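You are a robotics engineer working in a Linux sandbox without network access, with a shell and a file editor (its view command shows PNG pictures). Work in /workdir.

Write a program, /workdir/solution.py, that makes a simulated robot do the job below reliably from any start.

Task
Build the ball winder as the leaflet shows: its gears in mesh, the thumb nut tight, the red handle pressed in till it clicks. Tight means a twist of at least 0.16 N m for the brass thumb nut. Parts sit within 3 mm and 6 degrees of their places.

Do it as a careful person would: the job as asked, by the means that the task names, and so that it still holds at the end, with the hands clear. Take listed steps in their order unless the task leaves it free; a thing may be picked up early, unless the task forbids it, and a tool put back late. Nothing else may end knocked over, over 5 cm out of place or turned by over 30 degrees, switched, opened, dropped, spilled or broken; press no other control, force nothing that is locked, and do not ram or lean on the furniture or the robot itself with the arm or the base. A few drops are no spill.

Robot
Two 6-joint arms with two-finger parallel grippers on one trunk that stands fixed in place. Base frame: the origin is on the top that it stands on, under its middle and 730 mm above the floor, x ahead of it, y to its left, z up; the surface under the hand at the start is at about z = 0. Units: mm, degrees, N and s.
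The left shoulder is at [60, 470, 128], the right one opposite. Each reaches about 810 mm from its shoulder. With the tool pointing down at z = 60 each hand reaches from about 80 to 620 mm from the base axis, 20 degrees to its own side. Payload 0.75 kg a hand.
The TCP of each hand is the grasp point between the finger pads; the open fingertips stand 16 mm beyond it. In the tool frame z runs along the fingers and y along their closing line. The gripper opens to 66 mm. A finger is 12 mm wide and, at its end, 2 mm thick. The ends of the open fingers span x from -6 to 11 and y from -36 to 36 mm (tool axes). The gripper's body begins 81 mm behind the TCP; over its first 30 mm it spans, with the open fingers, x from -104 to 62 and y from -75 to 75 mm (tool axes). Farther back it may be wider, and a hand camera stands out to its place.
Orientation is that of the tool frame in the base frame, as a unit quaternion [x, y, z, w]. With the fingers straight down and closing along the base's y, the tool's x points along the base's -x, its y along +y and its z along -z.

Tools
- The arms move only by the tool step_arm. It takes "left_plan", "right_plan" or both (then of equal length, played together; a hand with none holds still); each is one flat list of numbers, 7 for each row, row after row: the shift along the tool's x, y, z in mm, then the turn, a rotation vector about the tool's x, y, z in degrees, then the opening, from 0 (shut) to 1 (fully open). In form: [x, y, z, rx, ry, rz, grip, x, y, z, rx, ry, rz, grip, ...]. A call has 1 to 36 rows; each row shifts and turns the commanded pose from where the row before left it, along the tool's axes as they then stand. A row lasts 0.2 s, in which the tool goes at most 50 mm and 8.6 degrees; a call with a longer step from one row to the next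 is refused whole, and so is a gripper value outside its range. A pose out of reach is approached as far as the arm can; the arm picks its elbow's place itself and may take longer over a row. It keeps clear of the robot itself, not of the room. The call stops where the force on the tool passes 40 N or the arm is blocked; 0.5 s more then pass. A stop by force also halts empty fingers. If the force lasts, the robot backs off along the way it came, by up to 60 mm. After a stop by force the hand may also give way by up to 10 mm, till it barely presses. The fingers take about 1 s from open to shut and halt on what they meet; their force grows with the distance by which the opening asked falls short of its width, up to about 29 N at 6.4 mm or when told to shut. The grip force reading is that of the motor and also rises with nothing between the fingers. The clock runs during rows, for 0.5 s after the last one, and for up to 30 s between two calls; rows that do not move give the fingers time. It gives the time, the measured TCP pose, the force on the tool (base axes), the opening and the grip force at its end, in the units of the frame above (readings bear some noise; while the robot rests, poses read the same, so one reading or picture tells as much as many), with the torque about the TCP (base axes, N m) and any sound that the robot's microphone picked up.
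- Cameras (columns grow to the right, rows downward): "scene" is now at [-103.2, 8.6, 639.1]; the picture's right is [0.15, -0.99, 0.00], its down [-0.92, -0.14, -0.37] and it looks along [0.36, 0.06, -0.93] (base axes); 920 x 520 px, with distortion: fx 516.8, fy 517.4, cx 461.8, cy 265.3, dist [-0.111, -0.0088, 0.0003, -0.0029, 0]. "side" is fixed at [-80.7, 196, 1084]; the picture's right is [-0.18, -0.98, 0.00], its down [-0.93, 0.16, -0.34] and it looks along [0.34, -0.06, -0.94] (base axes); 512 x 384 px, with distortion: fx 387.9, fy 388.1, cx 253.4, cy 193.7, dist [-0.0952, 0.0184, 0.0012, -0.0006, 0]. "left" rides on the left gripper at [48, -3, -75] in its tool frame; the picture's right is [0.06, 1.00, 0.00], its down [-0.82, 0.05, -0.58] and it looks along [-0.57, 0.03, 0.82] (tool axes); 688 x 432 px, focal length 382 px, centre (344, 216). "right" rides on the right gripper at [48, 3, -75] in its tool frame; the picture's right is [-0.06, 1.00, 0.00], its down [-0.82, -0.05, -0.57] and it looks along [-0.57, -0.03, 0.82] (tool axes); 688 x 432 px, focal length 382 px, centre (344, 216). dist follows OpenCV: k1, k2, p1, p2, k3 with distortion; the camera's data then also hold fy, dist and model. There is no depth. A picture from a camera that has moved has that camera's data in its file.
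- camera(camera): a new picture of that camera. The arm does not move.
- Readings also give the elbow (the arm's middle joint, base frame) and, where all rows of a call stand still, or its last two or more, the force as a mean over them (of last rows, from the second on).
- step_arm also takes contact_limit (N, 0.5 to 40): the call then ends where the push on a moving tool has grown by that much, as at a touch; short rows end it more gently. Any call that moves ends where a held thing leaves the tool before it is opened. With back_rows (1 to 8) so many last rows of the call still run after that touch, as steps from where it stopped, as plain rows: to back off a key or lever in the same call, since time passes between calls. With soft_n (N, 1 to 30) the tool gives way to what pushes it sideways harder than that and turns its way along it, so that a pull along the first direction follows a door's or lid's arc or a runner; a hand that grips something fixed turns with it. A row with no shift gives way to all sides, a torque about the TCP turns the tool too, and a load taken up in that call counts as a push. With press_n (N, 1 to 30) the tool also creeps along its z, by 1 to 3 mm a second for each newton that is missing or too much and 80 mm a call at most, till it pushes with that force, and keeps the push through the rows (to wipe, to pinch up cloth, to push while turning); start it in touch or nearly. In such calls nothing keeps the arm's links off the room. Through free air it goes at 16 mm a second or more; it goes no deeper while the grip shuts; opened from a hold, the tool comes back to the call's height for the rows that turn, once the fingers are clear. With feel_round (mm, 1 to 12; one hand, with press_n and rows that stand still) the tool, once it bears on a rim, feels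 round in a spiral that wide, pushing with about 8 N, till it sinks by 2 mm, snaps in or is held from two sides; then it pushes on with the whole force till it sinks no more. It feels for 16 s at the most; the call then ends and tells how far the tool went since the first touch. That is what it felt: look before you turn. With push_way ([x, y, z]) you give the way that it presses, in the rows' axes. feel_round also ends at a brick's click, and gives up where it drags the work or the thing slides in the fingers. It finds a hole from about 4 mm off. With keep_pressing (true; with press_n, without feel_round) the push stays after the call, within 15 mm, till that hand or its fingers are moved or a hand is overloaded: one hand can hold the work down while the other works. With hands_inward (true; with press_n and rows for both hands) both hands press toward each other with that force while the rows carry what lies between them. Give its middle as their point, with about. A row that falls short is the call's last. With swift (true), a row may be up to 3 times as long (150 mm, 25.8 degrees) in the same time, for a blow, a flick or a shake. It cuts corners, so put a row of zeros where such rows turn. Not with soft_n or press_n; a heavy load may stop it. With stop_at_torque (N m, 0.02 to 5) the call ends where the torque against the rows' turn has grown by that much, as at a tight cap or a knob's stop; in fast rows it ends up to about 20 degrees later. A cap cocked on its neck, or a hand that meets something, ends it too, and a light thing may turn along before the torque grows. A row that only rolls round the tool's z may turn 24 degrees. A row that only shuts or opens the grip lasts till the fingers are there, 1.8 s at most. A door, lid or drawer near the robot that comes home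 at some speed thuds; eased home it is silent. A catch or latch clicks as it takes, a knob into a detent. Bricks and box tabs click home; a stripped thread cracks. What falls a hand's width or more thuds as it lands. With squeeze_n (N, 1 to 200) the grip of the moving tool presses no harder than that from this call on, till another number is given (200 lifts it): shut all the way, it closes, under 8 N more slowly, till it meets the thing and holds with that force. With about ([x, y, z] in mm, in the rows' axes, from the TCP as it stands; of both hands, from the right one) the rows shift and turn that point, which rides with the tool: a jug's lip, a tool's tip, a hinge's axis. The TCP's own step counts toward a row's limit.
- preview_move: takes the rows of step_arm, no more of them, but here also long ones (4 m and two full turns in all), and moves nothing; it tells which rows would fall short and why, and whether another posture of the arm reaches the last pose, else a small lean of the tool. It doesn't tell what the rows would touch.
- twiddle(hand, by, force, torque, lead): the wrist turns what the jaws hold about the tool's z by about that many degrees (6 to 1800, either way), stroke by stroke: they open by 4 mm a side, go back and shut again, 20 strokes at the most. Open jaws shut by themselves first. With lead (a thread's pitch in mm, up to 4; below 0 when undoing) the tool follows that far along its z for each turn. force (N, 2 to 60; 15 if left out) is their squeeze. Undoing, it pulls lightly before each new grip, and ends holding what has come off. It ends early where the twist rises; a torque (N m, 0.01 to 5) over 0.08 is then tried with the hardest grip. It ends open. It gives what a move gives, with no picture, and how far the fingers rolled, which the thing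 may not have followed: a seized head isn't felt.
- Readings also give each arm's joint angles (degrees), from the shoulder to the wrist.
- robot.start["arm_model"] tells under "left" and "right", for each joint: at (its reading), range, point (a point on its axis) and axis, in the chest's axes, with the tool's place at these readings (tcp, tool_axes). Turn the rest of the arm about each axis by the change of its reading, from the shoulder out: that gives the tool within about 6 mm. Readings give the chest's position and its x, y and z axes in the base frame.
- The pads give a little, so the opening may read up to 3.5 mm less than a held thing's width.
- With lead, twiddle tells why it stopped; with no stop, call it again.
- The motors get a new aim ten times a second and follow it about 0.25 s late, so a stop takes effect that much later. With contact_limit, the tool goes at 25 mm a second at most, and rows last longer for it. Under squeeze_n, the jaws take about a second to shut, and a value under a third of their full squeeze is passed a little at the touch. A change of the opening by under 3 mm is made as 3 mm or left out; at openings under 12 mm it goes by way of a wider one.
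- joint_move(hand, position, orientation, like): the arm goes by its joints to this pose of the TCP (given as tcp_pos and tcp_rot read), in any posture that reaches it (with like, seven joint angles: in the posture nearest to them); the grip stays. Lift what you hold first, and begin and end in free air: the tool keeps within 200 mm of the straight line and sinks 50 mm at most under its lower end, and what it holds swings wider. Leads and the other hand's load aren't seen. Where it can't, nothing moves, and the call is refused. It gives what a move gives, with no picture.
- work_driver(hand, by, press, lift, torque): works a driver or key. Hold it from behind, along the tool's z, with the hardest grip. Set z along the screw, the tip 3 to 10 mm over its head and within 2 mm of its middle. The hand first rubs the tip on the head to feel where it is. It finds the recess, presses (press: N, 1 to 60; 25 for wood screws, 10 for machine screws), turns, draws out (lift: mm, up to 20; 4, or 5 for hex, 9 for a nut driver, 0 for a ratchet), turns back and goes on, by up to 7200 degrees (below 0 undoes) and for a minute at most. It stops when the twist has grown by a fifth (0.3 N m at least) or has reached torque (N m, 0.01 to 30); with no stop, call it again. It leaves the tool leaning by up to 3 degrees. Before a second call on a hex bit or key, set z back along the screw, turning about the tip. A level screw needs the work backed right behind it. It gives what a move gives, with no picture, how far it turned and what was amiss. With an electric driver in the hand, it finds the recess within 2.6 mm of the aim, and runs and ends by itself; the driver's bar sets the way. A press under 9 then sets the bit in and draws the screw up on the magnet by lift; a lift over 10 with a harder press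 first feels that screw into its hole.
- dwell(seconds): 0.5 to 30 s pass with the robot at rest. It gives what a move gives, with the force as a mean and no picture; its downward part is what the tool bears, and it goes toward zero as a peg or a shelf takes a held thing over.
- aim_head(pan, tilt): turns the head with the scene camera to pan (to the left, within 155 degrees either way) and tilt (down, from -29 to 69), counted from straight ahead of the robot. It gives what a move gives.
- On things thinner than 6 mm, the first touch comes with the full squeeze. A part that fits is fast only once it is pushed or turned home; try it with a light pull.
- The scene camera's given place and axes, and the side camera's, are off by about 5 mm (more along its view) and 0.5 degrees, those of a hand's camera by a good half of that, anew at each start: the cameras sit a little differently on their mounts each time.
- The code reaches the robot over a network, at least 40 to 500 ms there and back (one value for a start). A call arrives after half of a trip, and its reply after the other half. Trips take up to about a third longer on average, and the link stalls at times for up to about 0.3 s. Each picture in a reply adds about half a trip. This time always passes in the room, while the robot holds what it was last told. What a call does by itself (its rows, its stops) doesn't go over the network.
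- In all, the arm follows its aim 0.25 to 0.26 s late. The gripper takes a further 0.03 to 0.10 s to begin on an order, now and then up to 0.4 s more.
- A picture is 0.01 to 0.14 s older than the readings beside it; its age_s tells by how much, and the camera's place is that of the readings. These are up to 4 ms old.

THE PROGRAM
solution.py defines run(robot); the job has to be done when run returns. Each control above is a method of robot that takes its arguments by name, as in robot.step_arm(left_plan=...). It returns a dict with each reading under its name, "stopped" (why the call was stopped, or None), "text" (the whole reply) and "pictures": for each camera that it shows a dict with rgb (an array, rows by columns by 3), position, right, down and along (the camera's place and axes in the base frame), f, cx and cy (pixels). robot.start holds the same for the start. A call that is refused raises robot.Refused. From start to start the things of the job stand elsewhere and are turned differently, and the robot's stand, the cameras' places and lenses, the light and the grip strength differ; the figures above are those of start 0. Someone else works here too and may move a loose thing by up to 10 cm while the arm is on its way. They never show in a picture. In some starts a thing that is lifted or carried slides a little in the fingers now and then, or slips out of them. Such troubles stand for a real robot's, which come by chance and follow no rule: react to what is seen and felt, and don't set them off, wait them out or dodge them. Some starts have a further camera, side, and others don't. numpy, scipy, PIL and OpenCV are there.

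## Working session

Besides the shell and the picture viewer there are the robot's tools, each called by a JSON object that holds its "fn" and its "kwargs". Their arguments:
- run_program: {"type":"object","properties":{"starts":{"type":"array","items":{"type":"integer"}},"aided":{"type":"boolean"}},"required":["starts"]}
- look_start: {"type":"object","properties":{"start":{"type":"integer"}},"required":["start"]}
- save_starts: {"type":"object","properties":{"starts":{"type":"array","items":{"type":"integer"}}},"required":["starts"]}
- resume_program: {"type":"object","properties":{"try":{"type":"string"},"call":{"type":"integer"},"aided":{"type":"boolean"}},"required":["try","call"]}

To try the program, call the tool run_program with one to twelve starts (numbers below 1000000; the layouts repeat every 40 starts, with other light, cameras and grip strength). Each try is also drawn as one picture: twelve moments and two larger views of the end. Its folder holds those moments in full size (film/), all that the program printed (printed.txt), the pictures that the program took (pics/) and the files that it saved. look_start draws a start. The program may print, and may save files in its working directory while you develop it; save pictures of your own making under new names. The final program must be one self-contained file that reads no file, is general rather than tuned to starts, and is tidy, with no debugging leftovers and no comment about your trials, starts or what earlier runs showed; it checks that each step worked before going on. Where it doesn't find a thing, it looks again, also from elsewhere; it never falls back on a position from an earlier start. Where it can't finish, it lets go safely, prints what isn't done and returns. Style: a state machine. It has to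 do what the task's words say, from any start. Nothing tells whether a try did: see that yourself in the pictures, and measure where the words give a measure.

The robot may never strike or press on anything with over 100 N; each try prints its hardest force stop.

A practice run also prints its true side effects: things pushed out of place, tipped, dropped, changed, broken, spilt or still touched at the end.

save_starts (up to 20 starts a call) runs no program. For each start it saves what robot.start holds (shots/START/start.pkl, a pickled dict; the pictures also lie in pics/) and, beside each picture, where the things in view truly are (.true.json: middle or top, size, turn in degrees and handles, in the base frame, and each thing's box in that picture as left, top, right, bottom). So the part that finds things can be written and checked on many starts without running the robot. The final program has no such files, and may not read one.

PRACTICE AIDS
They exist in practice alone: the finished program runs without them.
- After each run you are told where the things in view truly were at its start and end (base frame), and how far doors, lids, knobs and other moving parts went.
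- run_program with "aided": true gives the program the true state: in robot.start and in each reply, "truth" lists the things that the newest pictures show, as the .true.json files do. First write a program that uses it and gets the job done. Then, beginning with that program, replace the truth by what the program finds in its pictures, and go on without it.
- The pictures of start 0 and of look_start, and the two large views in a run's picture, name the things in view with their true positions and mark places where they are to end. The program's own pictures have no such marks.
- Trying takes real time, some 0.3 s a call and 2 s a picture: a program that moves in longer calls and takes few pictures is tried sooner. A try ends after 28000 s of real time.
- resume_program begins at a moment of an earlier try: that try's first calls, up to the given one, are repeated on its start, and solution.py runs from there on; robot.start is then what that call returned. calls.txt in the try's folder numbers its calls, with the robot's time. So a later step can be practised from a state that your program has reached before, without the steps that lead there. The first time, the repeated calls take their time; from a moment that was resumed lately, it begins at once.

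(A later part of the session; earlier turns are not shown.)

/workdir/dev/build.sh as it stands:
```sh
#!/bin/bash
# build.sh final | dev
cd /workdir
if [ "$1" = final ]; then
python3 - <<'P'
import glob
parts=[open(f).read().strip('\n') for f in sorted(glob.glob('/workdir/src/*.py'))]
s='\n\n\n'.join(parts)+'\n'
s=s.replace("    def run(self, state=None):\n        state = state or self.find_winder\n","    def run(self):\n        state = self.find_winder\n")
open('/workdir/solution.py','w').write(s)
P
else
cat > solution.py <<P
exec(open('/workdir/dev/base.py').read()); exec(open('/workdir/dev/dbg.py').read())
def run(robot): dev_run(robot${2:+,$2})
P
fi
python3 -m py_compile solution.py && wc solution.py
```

{"fn": "run_program", "kwargs": {"starts": [132,133,134,135,136,137,138,139,140,141,142,143]}}

```text
start 132: the program ran to its end; ended at 624 s after 328 calls; force stops 0; side effects: none; picture: runs/030_start132/film.png
truly, at the start (base frame, mm): small gear middle [301.0, 108.0, 20.0], turned -64.0 degrees; yarn spindle middle [170.0, 295.0, 67.0], turned -175.0 degrees; crank wheel middle [219.0, -188.0, 24.0], turned 180.0 degrees; yarn guide middle [250.0, 270.0, 63.0], turned -90.0 degrees; brass thumb nut middle [290.0, -50.0, 16.0], turned -103.0 degrees; crank handle middle [111.0, 201.0, 17.0], turned -165.0 degrees; ball winder leaflet middle [470.0, 281.0, 133.0], turned -93.0 degrees; red jumper middle [466.0, -107.0, 24.0], its own corners (two of the hem, then the upper outer ends) [[479.0, -11.0, 5.0], [554.0, -193.0, 3.0], [491.0, -150.0, 8.0], [411.0, -113.0, 3.0]], the middle of its top edge [532.0, -83.0, 1.0], 20% lying open; winder project board middle [190.0, 20.0, 14.0], turned -90.0 degrees; ball winder base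 middle [145.0, 25.0, 49.0], turned -90.0 degrees
truly, at the end (base frame, mm): small gear middle [147.0, 25.0, 50.0], turned -11.0 degrees; yarn spindle middle [147.0, 67.0, 96.0], turned 178.0 degrees; crank wheel middle [147.0, -52.0, 54.0], turned 156.0 degrees; yarn guide middle [146.0, 142.0, 73.0], turned 89.0 degrees; brass thumb nut middle [147.0, -52.0, 77.0], turned -114.0 degrees; crank handle middle [113.0, -37.0, 76.0], turned 89.0 degrees; ball winder leaflet middle [470.0, 281.0, 133.0], turned -93.0 degrees
The ball winder is built.

start 133: the program ran to its end; ended at 710 s after 339 calls; force stops 0; side effects: none; picture: runs/030_start133/film.png
truly, at the start (base frame, mm): small gear middle [284.0, 118.0, 20.0], turned -156.0 degrees; yarn spindle middle [113.0, 245.0, 67.0], turned -34.0 degrees; crank wheel middle [211.0, -208.0, 24.0], turned 55.0 degrees; yarn guide middle [250.0, 270.0, 63.0], turned -90.0 degrees; brass thumb nut middle [315.0, -39.0, 9.0], turned 145.0 degrees; crank handle middle [305.0, 220.0, 15.0], turned 5.0 degrees; ball winder leaflet middle [496.0, 247.0, 133.0], turned -93.0 degrees; winder project board middle [190.0, 20.0, 14.0], turned -90.0 degrees; red jumper middle [466.0, -107.0, 24.0], its own corners (two of the hem, then the upper outer ends) [[479.0, -11.0, 5.0], [554.0, -193.0, 3.0], [491.0, -150.0, 8.0], [411.0, -112.0, 3.0]], the middle of its top edge [532.0, -83.0, 1.0], 20% lying open; ball winder base middle [145.0, 25.0, 49.0], turned -90.0 degrees
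truly, at the end (base frame, mm): small gear middle [144.0, 26.0, 50.0], turned -139.0 degrees; yarn spindle middle [145.0, 69.0, 96.0], turned -9.0 degrees; crank wheel middle [144.0, -51.0, 54.0], turned 34.0 degrees; yarn guide middle [145.0, 144.0, 73.0], turned -91.0 degrees; brass thumb nut middle [145.0, -51.0, 77.0], turned -124.0 degrees; crank handle middle [175.0, -30.0, 76.0], turned 51.0 degrees; ball winder leaflet middle [496.0, 247.0, 133.0], turned -93.0 degrees
Setback: the thumb nut does not go in.
The ball winder is built.

start 134: the program ran to its end; ended at 623 s after 346 calls; force stops 0; side effects: none; picture: runs/030_start134/film.png
truly, at the start (base frame, mm): small gear middle [290.0, 80.0, 20.0], turned -46.0 degrees; yarn spindle middle [166.0, 283.0, 67.0], turned -80.0 degrees; crank wheel middle [189.0, -210.0, 24.0], turned 83.0 degrees; yarn guide middle [250.0, 270.0, 63.0], turned -90.0 degrees; brass thumb nut middle [314.0, -145.0, 9.0], turned -67.0 degrees; crank handle middle [278.0, -71.0, 17.0], turned -60.0 degrees; ball winder leaflet middle [482.0, 238.0, 133.0], turned -82.0 degrees; winder project board middle [190.0, 20.0, 14.0], turned -90.0 degrees; ball winder base middle [145.0, 25.0, 49.0], turned -90.0 degrees; red jumper middle [466.0, -107.0, 24.0], its own corners (two of the hem, then the upper outer ends) [[479.0, -11.0, 5.0], [554.0, -193.0, 3.0], [491.0, -150.0, 8.0], [411.0, -112.0, 3.0]], the middle of its top edge [532.0, -83.0, 1.0], 20% lying open
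truly, at the end (base frame, mm): small gear middle [145.0, 26.0, 50.0], turned -27.0 degrees; yarn spindle middle [145.0, 69.0, 96.0], turned -84.0 degrees; crank wheel middle [145.0, -51.0, 54.0], turned 68.0 degrees; yarn guide middle [145.0, 143.0, 73.0], turned -90.0 degrees; brass thumb nut middle [145.0, -51.0, 77.0], turned 178.0 degrees; crank handle middle [159.0, -17.0, 76.0], turned -73.0 degrees; ball winder leaflet middle [482.0, 238.0, 133.0], turned -82.0 degrees
Setback: the thumb nut does not show in the fingers.
Setback: the thumb nut does not show in the fingers.
The ball winder is built.

start 135: the program ran to its end; ended at 694 s after 367 calls; force stops 0; side effects: none; picture: runs/030_start135/film.png
truly, at the start (base frame, mm): small gear middle [297.0, 111.0, 20.0], turned -28.0 degrees; yarn spindle middle [95.0, 311.0, 67.0], turned -118.0 degrees; crank wheel middle [65.0, -220.0, 23.0], turned -54.0 degrees; yarn guide middle [250.0, 270.0, 63.0], turned -90.0 degrees; brass thumb nut middle [312.0, -164.0, 12.0], turned -82.0 degrees; crank handle middle [288.0, 234.0, 17.0], turned -2.0 degrees; winder project board middle [190.0, 20.0, 14.0], turned -90.0 degrees; ball winder base middle [145.0, 25.0, 49.0], turned -90.0 degrees; red jumper middle [466.0, -107.0, 24.0], its own corners (two of the hem, then the upper outer ends) [[479.0, -11.0, 5.0], [554.0, -193.0, 3.0], [491.0, -150.0, 8.0], [411.0, -112.0, 3.0]], the middle of its top edge [532.0, -83.0, 1.0], 20% lying open; ball winder leaflet middle [480.0, 297.0, 133.0], turned -95.0 degrees
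truly, at the end (base frame, mm): small gear middle [145.0, 29.0, 50.0], turned 0.0 degrees; yarn spindle middle [145.0, 71.0, 96.0], turned -86.0 degrees; crank wheel middle [144.0, -48.0, 54.0], turned -115.0 degrees; yarn guide middle [145.0, 146.0, 73.0], turned -91.0 degrees; brass thumb nut middle [144.0, -49.0, 77.0], turned -3.0 degrees; crank handle middle [129.0, -82.0, 76.0], turned 23.0 degrees; ball winder leaflet middle [480.0, 297.0, 133.0], turned -95.0 degrees
The ball winder is built.

start 136: the program ran to its end; ended at 2344 s after 1011 calls; force stops 11, the hardest at 49 N; side effects: none; picture: runs/030_start136/film.png
truly, at the start (base frame, mm): small gear middle [293.0, 175.0, 20.0], turned 112.0 degrees; yarn spindle middle [135.0, 309.0, 67.0], turned 97.0 degrees; crank wheel middle [98.0, -204.0, 24.0], turned 116.0 degrees; yarn guide middle [250.0, 270.0, 63.0], turned -90.0 degrees; brass thumb nut middle [235.0, -201.0, 16.0], turned 40.0 degrees; crank handle middle [264.0, 6.0, 17.0], turned -63.0 degrees; winder project board middle [190.0, 20.0, 14.0], turned -90.0 degrees; ball winder leaflet middle [509.0, 234.0, 133.0], turned -102.0 degrees; red jumper middle [466.0, -107.0, 24.0], its own corners (two of the hem, then the upper outer ends) [[479.0, -11.0, 5.0], [554.0, -193.0, 3.0], [491.0, -150.0, 8.0], [411.0, -112.0, 3.0]], the middle of its top edge [532.0, -83.0, 1.0], 20% lying open; ball winder base middle [145.0, 25.0, 49.0], turned -90.0 degrees
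truly, at the end (base frame, mm): small gear middle [144.0, -2.0, 50.0], turned 101.0 degrees; yarn spindle middle [143.0, 40.0, 96.0], turned 132.0 degrees; crank wheel middle [145.0, -79.0, 54.0], turned 67.0 degrees; yarn guide middle [142.0, 115.0, 73.0], turned 133.0 degrees; brass thumb nut middle [145.0, -80.0, 77.0], turned 26.0 degrees; crank handle middle [159.0, -45.0, 76.0], turned 12.0 degrees; ball winder leaflet middle [509.0, 234.0, 133.0], turned -102.0 degrees
Setback: the yarn guide is not in its seat.
Setback: there is no way to grasp the yarn guide.
Setback: the yarn guide is not in its seat.
Setback: the yarn guide is not in its seat.
Setback: the yarn guide is not in its seat.
Setback: the yarn guide is not in its seat.
Setback: the yarn guide is not in its seat.
Not done: yarn guide

start 137: the program ran to its end; ended at 611 s after 324 calls; force stops 0; side effects: none; picture: runs/030_start137/film.png
truly, at the start (base frame, mm): small gear middle [283.0, 94.0, 20.0], turned 158.0 degrees; yarn spindle middle [93.0, 290.0, 67.0], turned 116.0 degrees; crank wheel middle [196.0, -218.0, 24.0], turned -149.0 degrees; yarn guide middle [250.0, 270.0, 63.0], turned -90.0 degrees; brass thumb nut middle [265.0, -100.0, 16.0], turned -99.0 degrees; crank handle middle [219.0, 222.0, 17.0], turned -93.0 degrees; ball winder leaflet middle [488.0, 249.0, 133.0], turned -96.0 degrees; winder project board middle [190.0, 20.0, 14.0], turned -90.0 degrees; red jumper middle [466.0, -107.0, 24.0], its own corners (two of the hem, then the upper outer ends) [[479.0, -11.0, 5.0], [554.0, -193.0, 3.0], [491.0, -150.0, 8.0], [411.0, -113.0, 3.0]], the middle of its top edge [532.0, -83.0, 1.0], 20% lying open; ball winder base middle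 [145.0, 25.0, 49.0], turned -90.0 degrees
truly, at the end (base frame, mm): small gear middle [144.0, 28.0, 50.0], turned 180.0 degrees; yarn spindle middle [145.0, 70.0, 96.0], turned 121.0 degrees; crank wheel middle [145.0, -49.0, 54.0], turned 176.0 degrees; yarn guide middle [145.0, 146.0, 73.0], turned -89.0 degrees; brass thumb nut middle [144.0, -49.0, 77.0], turned -123.0 degrees; crank handle middle [108.0, -46.0, 76.0], turned 67.0 degrees; ball winder leaflet middle [488.0, 249.0, 133.0], turned -96.0 degrees
Setback: the crank wheel is not where it was.
The ball winder is built.

start 138: the program ran to its end; ended at 695 s after 377 calls; force stops 0; side effects: none; picture: runs/030_start138/film.png
truly, at the start (base frame, mm): small gear middle [315.0, -38.0, 18.0], turned 2.0 degrees; yarn spindle middle [76.0, 309.0, 67.0], turned 63.0 degrees; crank wheel middle [178.0, -208.0, 24.0], turned -11.0 degrees; yarn guide middle [250.0, 270.0, 63.0], turned -90.0 degrees; brass thumb nut middle [278.0, -162.0, 16.0], turned -76.0 degrees; crank handle middle [272.0, 189.0, 17.0], turned 111.0 degrees; winder project board middle [190.0, 20.0, 14.0], turned -90.0 degrees; ball winder base middle [145.0, 25.0, 49.0], turned -90.0 degrees; red jumper middle [466.0, -107.0, 24.0], its own corners (two of the hem, then the upper outer ends) [[479.0, -11.0, 5.0], [554.0, -193.0, 3.0], [491.0, -150.0, 8.0], [411.0, -112.0, 3.0]], the middle of its top edge [532.0, -83.0, 1.0], 20% lying open; ball winder leaflet middle [512.0, 253.0, 133.0], turned -92.0 degrees
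truly, at the end (base frame, mm): small gear middle [144.0, 25.0, 50.0], turned 160.0 degrees; yarn spindle middle [144.0, 67.0, 96.0], turned 112.0 degrees; crank wheel middle [143.0, -53.0, 54.0], turned -59.0 degrees; yarn guide middle [145.0, 142.0, 73.0], turned -90.0 degrees; brass thumb nut middle [143.0, -53.0, 77.0], turned -97.0 degrees; crank handle middle [162.0, -84.0, 76.0], turned -28.0 degrees; ball winder leaflet middle [512.0, 253.0, 133.0], turned -92.0 degrees
Setback: the right arm was stopped: stopped in row 9 (right hand): the held thing left the tool; the commanded pose is now the measured one.
Setback: the right arm was stopped: stopped in row 6 (right hand): the held thing left the tool; the commanded pose is now the measured one.
The ball winder is built.

start 139: the program ran to its end; ended at 816 s after 430 calls; force stops 0; side effects: none; picture: runs/030_start139/film.png
truly, at the start (base frame, mm): small gear middle [296.0, -107.0, 20.0], turned -40.0 degrees; yarn spindle middle [83.0, 241.0, 67.0], turned 166.0 degrees; crank wheel middle [135.0, -218.0, 24.0], turned -166.0 degrees; yarn guide middle [250.0, 270.0, 63.0], turned -90.0 degrees; brass thumb nut middle [242.0, -25.0, 16.0], turned -12.0 degrees; crank handle middle [248.0, 138.0, 17.0], turned 74.0 degrees; winder project board middle [190.0, 20.0, 14.0], turned -90.0 degrees; ball winder base middle [145.0, 25.0, 49.0], turned -90.0 degrees; ball winder leaflet middle [443.0, 212.0, 133.0], turned -92.0 degrees; red jumper middle [466.0, -107.0, 24.0], its own corners (two of the hem, then the upper outer ends) [[479.0, -11.0, 5.0], [554.0, -193.0, 3.0], [491.0, -150.0, 8.0], [411.0, -112.0, 3.0]], the middle of its top edge [532.0, -83.0,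 1.0], 20% lying open
truly, at the end (base frame, mm): small gear middle [144.0, 27.0, 50.0], turned -59.0 degrees; yarn spindle middle [145.0, 69.0, 96.0], turned -154.0 degrees; crank wheel middle [145.0, -51.0, 54.0], turned 168.0 degrees; yarn guide middle [145.0, 144.0, 73.0], turned -91.0 degrees; brass thumb nut middle [145.0, -51.0, 77.0], turned 73.0 degrees; crank handle middle [109.0, -43.0, 76.0], turned 140.0 degrees; ball winder leaflet middle [452.0, 212.0, 133.0], turned -90.0 degrees
Setback: the crank wheel slipped out.
Setback: the right arm was stopped: stopped in row 6 (right hand): the held thing left the tool; the commanded pose is now the measured one.
Setback: there is no way to grasp the thumb nut.
Setback: the thumb nut is not in its seat.
The ball winder is built.

start 140: the program ran to its end; ended at 653 s after 316 calls; force stops 0; side effects: none; picture: runs/030_start140/film.png
truly, at the start (base frame, mm): small gear middle [269.0, 102.0, 20.0], turned -179.0 degrees; yarn spindle middle [108.0, 292.0, 67.0], turned 88.0 degrees; crank wheel middle [137.0, -219.0, 24.0], turned 169.0 degrees; yarn guide middle [250.0, 270.0, 63.0], turned -90.0 degrees; brass thumb nut middle [290.0, -61.0, 16.0], turned 110.0 degrees; crank handle middle [246.0, 3.0, 17.0], turned -80.0 degrees; winder project board middle [190.0, 20.0, 14.0], turned -90.0 degrees; ball winder leaflet middle [451.0, 292.0, 133.0], turned -93.0 degrees; ball winder base middle [145.0, 25.0, 49.0], turned -90.0 degrees; red jumper middle [466.0, -107.0, 24.0], its own corners (two of the hem, then the upper outer ends) [[479.0, -11.0, 5.0], [554.0, -193.0, 3.0], [491.0, -150.0, 8.0], [411.0, -113.0, 3.0]], the middle of its top edge [532.0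, -83.0, 1.0], 20% lying open
truly, at the end (base frame, mm): small gear middle [144.0, 29.0, 50.0], turned -157.0 degrees; yarn spindle middle [144.0, 71.0, 96.0], turned 98.0 degrees; crank wheel middle [144.0, -49.0, 54.0], turned 127.0 degrees; yarn guide middle [145.0, 146.0, 73.0], turned -89.0 degrees; brass thumb nut middle [144.0, -49.0, 77.0], turned 95.0 degrees; crank handle middle [122.0, -19.0, 76.0], turned 86.0 degrees; ball winder leaflet middle [451.0, 292.0, 133.0], turned -93.0 degrees
Setback: the thumb nut is not where it was.
The ball winder is built.

start 141: the program ran to its end; ended at 621 s after 324 calls; force stops 0; side effects: none; picture: runs/030_start141/film.png
truly, at the start (base frame, mm): small gear middle [286.0, 52.0, 20.0], turned -16.0 degrees; yarn spindle middle [128.0, 296.0, 67.0], turned -166.0 degrees; crank wheel middle [194.0, -197.0, 24.0], turned -18.0 degrees; yarn guide middle [250.0, 270.0, 63.0], turned -90.0 degrees; brass thumb nut middle [312.0, -102.0, 12.0], turned 84.0 degrees; crank handle middle [261.0, 161.0, 17.0], turned -9.0 degrees; ball winder leaflet middle [462.0, 210.0, 133.0], turned -91.0 degrees; winder project board middle [190.0, 20.0, 14.0], turned -90.0 degrees; red jumper middle [466.0, -107.0, 24.0], its own corners (two of the hem, then the upper outer ends) [[479.0, -11.0, 5.0], [554.0, -193.0, 3.0], [491.0, -150.0, 8.0], [411.0, -113.0, 3.0]], the middle of its top edge [532.0, -83.0, 1.0], 20% lying open; ball winder base middle [145.0, 25.0, 49.0], turned -90.0 degrees
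truly, at the end (base frame, mm): small gear middle [144.0, 27.0, 50.0], turned -3.0 degrees; yarn spindle middle [144.0, 69.0, 96.0], turned -161.0 degrees; crank wheel middle [143.0, -50.0, 54.0], turned -55.0 degrees; yarn guide middle [144.0, 144.0, 73.0], turned -90.0 degrees; brass thumb nut middle [143.0, -50.0, 77.0], turned -61.0 degrees; crank handle middle [165.0, -80.0, 76.0], turned 17.0 degrees; ball winder leaflet middle [462.0, 210.0, 133.0], turned -91.0 degrees
The ball winder is built.

start 142: the program ran to its end; ended at 594 s after 316 calls; force stops 0; side effects: none; picture: runs/030_start142/film.png
truly, at the start (base frame, mm): small gear middle [287.0, 69.0, 20.0], turned 160.0 degrees; yarn spindle middle [98.0, 234.0, 67.0], turned 32.0 degrees; crank wheel middle [295.0, -110.0, 24.0], turned 94.0 degrees; yarn guide middle [250.0, 220.0, 63.0], turned -90.0 degrees; brass thumb nut middle [315.0, 160.0, 9.0], turned -87.0 degrees; crank handle middle [211.0, 240.0, 17.0], turned 131.0 degrees; ball winder leaflet middle [487.0, 186.0, 133.0], turned -90.0 degrees; red jumper middle [466.0, -157.0, 24.0], its own corners (two of the hem, then the upper outer ends) [[479.0, -61.0, 5.0], [554.0, -243.0, 3.0], [491.0, -200.0, 8.0], [411.0, -163.0, 3.0]], the middle of its top edge [532.0, -133.0, 1.0], 20% lying open; winder project board middle [190.0, -30.0, 14.0], turned -90.0 degrees; ball winder base middle [145.0, -25.0, 49.0], turned -90.0 degrees
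truly, at the end (base frame, mm): small gear middle [145.0, -22.0, 50.0], turned 178.0 degrees; yarn spindle middle [145.0, 20.0, 96.0], turned 52.0 degrees; crank wheel middle [145.0, -100.0, 54.0], turned 79.0 degrees; yarn guide middle [145.0, 95.0, 73.0], turned -90.0 degrees; brass thumb nut middle [145.0, -100.0, 77.0], turned 142.0 degrees; crank handle middle [152.0, -64.0, 76.0], turned 115.0 degrees; ball winder leaflet middle [487.0, 186.0, 133.0], turned -90.0 degrees; red jumper middle [466.0, -157.0, 24.0], its own corners (two of the hem, then the upper outer ends) [[479.0, -61.0, 5.0], [554.0, -243.0, 3.0], [491.0, -200.0, 8.0], [411.0, -163.0, 3.0]], the middle of its top edge [532.0, -133.0, 1.0], 20% lying open
The ball winder is built.

start 143: the program ran to its end; ended at 537 s after 314 calls; force stops 0; side effects: none; picture: runs/030_start143/film.png
truly, at the start (base frame, mm): small gear middle [274.0, -92.0, 20.0], turned 85.0 degrees; yarn spindle middle [122.0, 252.0, 67.0], turned -113.0 degrees; crank wheel middle [183.0, -215.0, 24.0], turned -13.0 degrees; yarn guide middle [250.0, 270.0, 63.0], turned -90.0 degrees; brass thumb nut middle [248.0, 4.0, 16.0], turned 155.0 degrees; crank handle middle [258.0, 160.0, 17.0], turned -159.0 degrees; winder project board middle [190.0, 20.0, 14.0], turned -90.0 degrees; ball winder base middle [145.0, 25.0, 49.0], turned -90.0 degrees; red jumper middle [466.0, -107.0, 24.0], its own corners (two of the hem, then the upper outer ends) [[479.0, -11.0, 5.0], [554.0, -193.0, 3.0], [491.0, -150.0, 8.0], [411.0, -112.0, 3.0]], the middle of its top edge [532.0, -83.0, 1.0], 20% lying open; ball winder leaflet middle [472.0, 288.0, 133.0], turned -85.0 degrees
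truly, at the end (base frame, mm): small gear middle [144.0, 25.0, 50.0], turned 76.0 degrees; yarn spindle middle [144.0, 68.0, 96.0], turned -84.0 degrees; crank wheel middle [143.0, -52.0, 54.0], turned -32.0 degrees; yarn guide middle [146.0, 143.0, 73.0], turned -91.0 degrees; brass thumb nut middle [143.0, -52.0, 77.0], turned 117.0 degrees; crank handle middle [174.0, -71.0, 76.0], turned 83.0 degrees; ball winder leaflet middle [472.0, 288.0, 133.0], turned -85.0 degrees
The ball winder is built.
```

View /workdir/runs/030_start136/film.png

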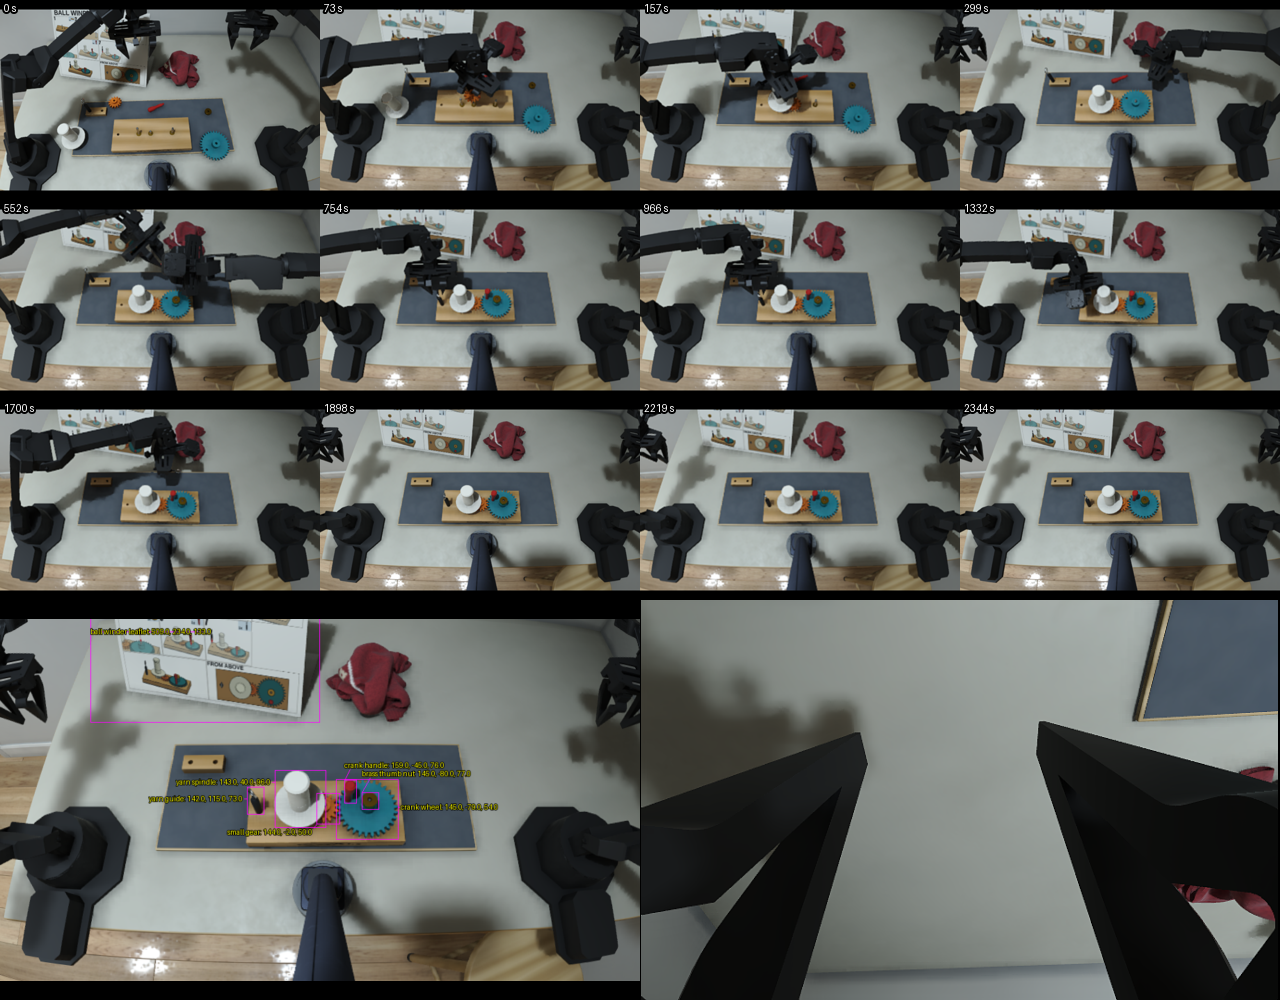

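```bash
cd /workdir; cp -r src dev/src_030; cp solution.py dev/solution_030.py; ls runs/030_start136; ls runs/030_start136/pics | wc -l; sed -n 295,400p runs/030_start136/calls.txt | cut -c1-150
```

```text
calls.txt
film
film.png
pics
printed.txt
solution.py
404
295 620.4 s camera
296 622.2 s step_arm
297 624.0 s step_arm
298 625.8 s step_arm
299 627.5 s step_arm
300 628.0 s camera
301 631.3 s step_arm
302 632.9 s step_arm
303 634.3 s step_arm
304 634.7 s camera
305 636.9 s step_arm
306 638.7 s step_arm
307 640.5 s step_arm
308 642.2 s step_arm
309 644.0 s step_arm
310 645.8 s step_arm
311 648.4 s step_arm
312 651.0 s step_arm
313 653.6 s step_arm
314 656.2 s step_arm
315 658.7 s step_arm
316 660.9 s step_arm
317 664.2 s step_arm
318 666.2 s step_arm
319 666.7 s camera
320 670.3 s step_arm
321 672.1 s step_arm
322 672.6 s camera
323 677.2 s step_arm
324 678.7 s step_arm
325 679.2 s camera
326 681.6 s step_arm
327 682.9 s step_arm
328 683.4 s camera
329 685.1 s step_arm
330 686.8 s step_arm
331 688.6 s step_arm
332 691.2 s step_arm
333 693.7 s step_arm
334 696.3 s step_arm
335 698.9 s step_arm
336 700.6 s step_arm
337 702.6 s step_arm
338 704.8 s step_arm
339 708.1 s step_arm
340 710.1 s step_arm
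341 710.6 s camera
342 714.1 s step_arm
343 715.8 s step_arm
344 716.3 s camera
345 720.5 s step_arm
346 722.1 s step_arm
347 722.5 s camera
348 724.9 s step_arm
349 725.4 s camera
350 727.1 s step_arm
351 728.9 s step_arm
352 730.2 s step_arm
353 731.6 s step_arm
354 733.4 s step_arm
355 735.5 s step_arm
356 738.0 s step_arm
357 740.6 s step_arm
358 742.8 s step_arm
359 746.1 s step_arm
360 748.1 s step_arm
361 748.5 s camera
362 752.0 s step_arm
363 753.8 s step_arm
364 754.2 s camera
365 758.3 s step_arm
366 760.2 s step_arm
367 760.6 s camera
368 763.0 s step_arm
369 763.4 s camera
370 765.2 s step_arm
371 767.0 s step_arm
372 768.3 s step_arm
373 769.7 s step_arm
374 771.0 s step_arm
375 772.8 s step_arm
376 774.8 s step_arm
377 777.4 s step_arm
378 779.5 s step_arm
379 783.3 s step_arm
380 785.3 s step_arm
381 785.7 s camera
382 789.2 s step_arm
383 791.0 s step_arm
384 791.5 s camera
385 799.6 s step_arm
386 801.5 s step_arm
387 801.9 s camera
388 804.3 s step_arm
389 804.8 s camera
390 806.6 s step_arm
391 808.4 s step_arm
392 810.0 s step_arm
393 814.2 s step_arm
394 816.7 s step_arm
395 819.3 s step_arm
396 821.9 s step_arm
397 824.4 s step_arm
398 826.6 s step_arm
399 830.1 s step_arm
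400 832.1 s step_arm
```

```bash
cd /workdir; dev/build.sh dev; python3 - <<'E'
import sys,glob,cv2,numpy as np
sys.path.insert(0,'dev')
fs=sorted(glob.glob('runs/030_start136/pics/*.png')); print(len(fs),fs[70:75])
E
```

```text
  2   5 115 solution.py
202 ['runs/030_start136/pics/234_right.png', 'runs/030_start136/pics/239_right.png', 'runs/030_start136/pics/245_right.png', 'runs/030_start136/pics/250_right.png', 'runs/030_start136/pics/256_right.png']
```

{"fn": "run_program", "kwargs": {"starts": [136,139,133,134,132]}}

```text
start 136: the program ran to its end; ended at 1060 s after 459 calls; force stops 2, the hardest at 44 N; side effects: none; picture: runs/031_start136/film.png
truly, at the start (base frame, mm): small gear middle [293.0, 175.0, 20.0], turned 112.0 degrees; yarn spindle middle [135.0, 309.0, 67.0], turned 97.0 degrees; crank wheel middle [98.0, -204.0, 24.0], turned 116.0 degrees; yarn guide middle [250.0, 270.0, 63.0], turned -90.0 degrees; brass thumb nut middle [235.0, -201.0, 16.0], turned 40.0 degrees; crank handle middle [264.0, 6.0, 17.0], turned -63.0 degrees; winder project board middle [190.0, 20.0, 14.0], turned -90.0 degrees; ball winder leaflet middle [509.0, 234.0, 133.0], turned -102.0 degrees; red jumper middle [466.0, -107.0, 24.0], its own corners (two of the hem, then the upper outer ends) [[479.0, -11.0, 5.0], [554.0, -193.0, 3.0], [491.0, -150.0, 8.0], [411.0, -112.0, 3.0]], the middle of its top edge [532.0, -83.0, 1.0], 20% lying open; ball winder base middle [145.0, 25.0, 49.0], turned -90.0 degrees
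truly, at the end (base frame, mm): small gear middle [144.0, 24.0, 50.0], turned 121.0 degrees; yarn spindle middle [145.0, 66.0, 96.0], turned 95.0 degrees; crank wheel middle [144.0, -53.0, 54.0], turned 56.0 degrees; yarn guide middle [146.0, 141.0, 73.0], turned 98.0 degrees; brass thumb nut middle [144.0, -53.0, 77.0], turned 28.0 degrees; crank handle middle [164.0, -22.0, 76.0], turned 20.0 degrees; ball winder leaflet middle [509.0, 234.0, 133.0], turned -102.0 degrees
Setback: the yarn guide does not go in.
The ball winder is built.

start 139: the program ran to its end; ended at 827 s after 435 calls; force stops 0; side effects: none; picture: runs/031_start139/film.png
truly, at the start (base frame, mm): small gear middle [296.0, -107.0, 20.0], turned -40.0 degrees; yarn spindle middle [83.0, 241.0, 67.0], turned 166.0 degrees; crank wheel middle [135.0, -218.0, 24.0], turned -166.0 degrees; yarn guide middle [250.0, 270.0, 63.0], turned -90.0 degrees; brass thumb nut middle [242.0, -25.0, 16.0], turned -12.0 degrees; crank handle middle [248.0, 138.0, 17.0], turned 74.0 degrees; winder project board middle [190.0, 20.0, 14.0], turned -90.0 degrees; ball winder base middle [145.0, 25.0, 49.0], turned -90.0 degrees; ball winder leaflet middle [443.0, 212.0, 133.0], turned -92.0 degrees; red jumper middle [466.0, -107.0, 24.0], its own corners (two of the hem, then the upper outer ends) [[479.0, -11.0, 5.0], [554.0, -193.0, 3.0], [491.0, -150.0, 8.0], [411.0, -112.0, 3.0]], the middle of its top edge [532.0, -83.0, 1.0], 20% lying open
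truly, at the end (base frame, mm): small gear middle [144.0, 28.0, 50.0], turned -40.0 degrees; yarn spindle middle [144.0, 70.0, 96.0], turned -145.0 degrees; crank wheel middle [145.0, -49.0, 54.0], turned 170.0 degrees; yarn guide middle [145.0, 145.0, 73.0], turned -90.0 degrees; brass thumb nut middle [144.0, -49.0, 77.0], turned -23.0 degrees; crank handle middle [108.0, -43.0, 76.0], turned 136.0 degrees; ball winder leaflet middle [443.0, 212.0, 133.0], turned -92.0 degrees
Setback: the right arm was stopped: stopped in row 5 (right hand): the held thing left the tool; the commanded pose is now the measured one.
Setback: the thumb nut slipped out.
Setback: the right arm was stopped: stopped in row 4 (right hand): the held thing left the tool; the commanded pose is now the measured one.
Setback: the left arm was stopped: stopped in row 5 (left hand): the held thing left the tool; the commanded pose is now the measured one.
The ball winder is built.

start 133: the program ran to its end; ended at 761 s after 398 calls; force stops 0; side effects: none; picture: runs/031_start133/film.png
truly, at the start (base frame, mm): small gear middle [284.0, 118.0, 20.0], turned -156.0 degrees; yarn spindle middle [113.0, 245.0, 67.0], turned -34.0 degrees; crank wheel middle [211.0, -208.0, 24.0], turned 55.0 degrees; yarn guide middle [250.0, 270.0, 63.0], turned -90.0 degrees; brass thumb nut middle [315.0, -39.0, 9.0], turned 145.0 degrees; crank handle middle [305.0, 220.0, 15.0], turned 5.0 degrees; ball winder leaflet middle [496.0, 247.0, 133.0], turned -93.0 degrees; winder project board middle [190.0, 20.0, 14.0], turned -90.0 degrees; red jumper middle [466.0, -107.0, 24.0], its own corners (two of the hem, then the upper outer ends) [[479.0, -11.0, 5.0], [554.0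, -193.0, 3.0], [491.0, -150.0, 8.0], [411.0, -112.0, 3.0]], the middle of its top edge [532.0, -83.0, 1.0], 20% lying open; ball winder base middle [145.0, 25.0, 49.0], turned -90.0 degrees
truly, at the end (base frame, mm): small gear middle [145.0, 28.0, 50.0], turned -128.0 degrees; yarn spindle middle [145.0, 71.0, 96.0], turned -15.0 degrees; crank wheel middle [144.0, -49.0, 54.0], turned 41.0 degrees; yarn guide middle [146.0, 146.0, 73.0], turned -90.0 degrees; brass thumb nut middle [145.0, -49.0, 77.0], turned -20.0 degrees; crank handle middle [172.0, -25.0, 76.0], turned 62.0 degrees; ball winder leaflet middle [496.0, 247.0, 133.0], turned -93.0 degrees
Setback: the thumb nut does not go in.
The ball winder is built.

start 134: the program ran to its end; ended at 665 s after 356 calls; force stops 0; side effects: none; picture: runs/031_start134/film.png
truly, at the start (base frame, mm): small gear middle [290.0, 80.0, 20.0], turned -46.0 degrees; yarn spindle middle [166.0, 283.0, 67.0], turned -80.0 degrees; crank wheel middle [189.0, -210.0, 24.0], turned 83.0 degrees; yarn guide middle [250.0, 270.0, 63.0], turned -90.0 degrees; brass thumb nut middle [314.0, -145.0, 9.0], turned -67.0 degrees; crank handle middle [278.0, -71.0, 17.0], turned -60.0 degrees; ball winder leaflet middle [482.0, 238.0, 133.0], turned -82.0 degrees; winder project board middle [190.0, 20.0, 14.0], turned -90.0 degrees; ball winder base middle [145.0, 25.0, 49.0], turned -90.0 degrees; red jumper middle [466.0, -107.0, 24.0], its own corners (two of the hem, then the upper outer ends) [[479.0, -11.0, 5.0], [554.0, -193.0, 3.0], [491.0, -150.0, 8.0], [411.0, -112.0, 3.0]], the middle of its top edge [532.0, -83.0, 1.0], 20% lying open
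truly, at the end (base frame, mm): small gear middle [143.0, 24.0, 50.0], turned -30.0 degrees; yarn spindle middle [143.0, 66.0, 96.0], turned -86.0 degrees; crank wheel middle [142.0, -54.0, 54.0], turned 68.0 degrees; yarn guide middle [145.0, 141.0, 73.0], turned -92.0 degrees; brass thumb nut middle [142.0, -53.0, 77.0], turned 30.0 degrees; crank handle middle [156.0, -19.0, 76.0], turned -101.0 degrees; ball winder leaflet middle [482.0, 238.0, 133.0], turned -82.0 degrees
Setback: the thumb nut does not show in the fingers.
Setback: the thumb nut does not show in the fingers.
Setback: the thumb nut does not show in the fingers.
The ball winder is built.

start 132: the program ran to its end; ended at 586 s after 326 calls; force stops 0; side effects: none; picture: runs/031_start132/film.png
truly, at the start (base frame, mm): small gear middle [301.0, 108.0, 20.0], turned -64.0 degrees; yarn spindle middle [170.0, 295.0, 67.0], turned -175.0 degrees; crank wheel middle [219.0, -188.0, 24.0], turned 180.0 degrees; yarn guide middle [250.0, 270.0, 63.0], turned -90.0 degrees; brass thumb nut middle [290.0, -50.0, 16.0], turned -103.0 degrees; crank handle middle [111.0, 201.0, 17.0], turned -165.0 degrees; ball winder leaflet middle [470.0, 281.0, 133.0], turned -93.0 degrees; red jumper middle [466.0, -107.0, 24.0], its own corners (two of the hem, then the upper outer ends) [[479.0, -11.0, 5.0], [554.0, -193.0, 3.0], [491.0, -150.0, 8.0], [411.0, -113.0, 3.0]], the middle of its top edge [532.0, -83.0, 1.0], 20% lying open; winder project board middle [190.0, 20.0, 14.0], turned -90.0 degrees; ball winder base middle [145.0, 25.0, 49.0], turned -90.0 degrees
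truly, at the end (base frame, mm): small gear middle [145.0, 27.0, 50.0], turned -23.0 degrees; yarn spindle middle [145.0, 70.0, 96.0], turned -170.0 degrees; crank wheel middle [145.0, -50.0, 54.0], turned 162.0 degrees; yarn guide middle [145.0, 144.0, 73.0], turned -91.0 degrees; brass thumb nut middle [145.0, -50.0, 77.0], turned -117.0 degrees; crank handle middle [110.0, -39.0, 76.0], turned 95.0 degrees; ball winder leaflet middle [470.0, 281.0, 133.0], turned -93.0 degrees
The ball winder is built.
```

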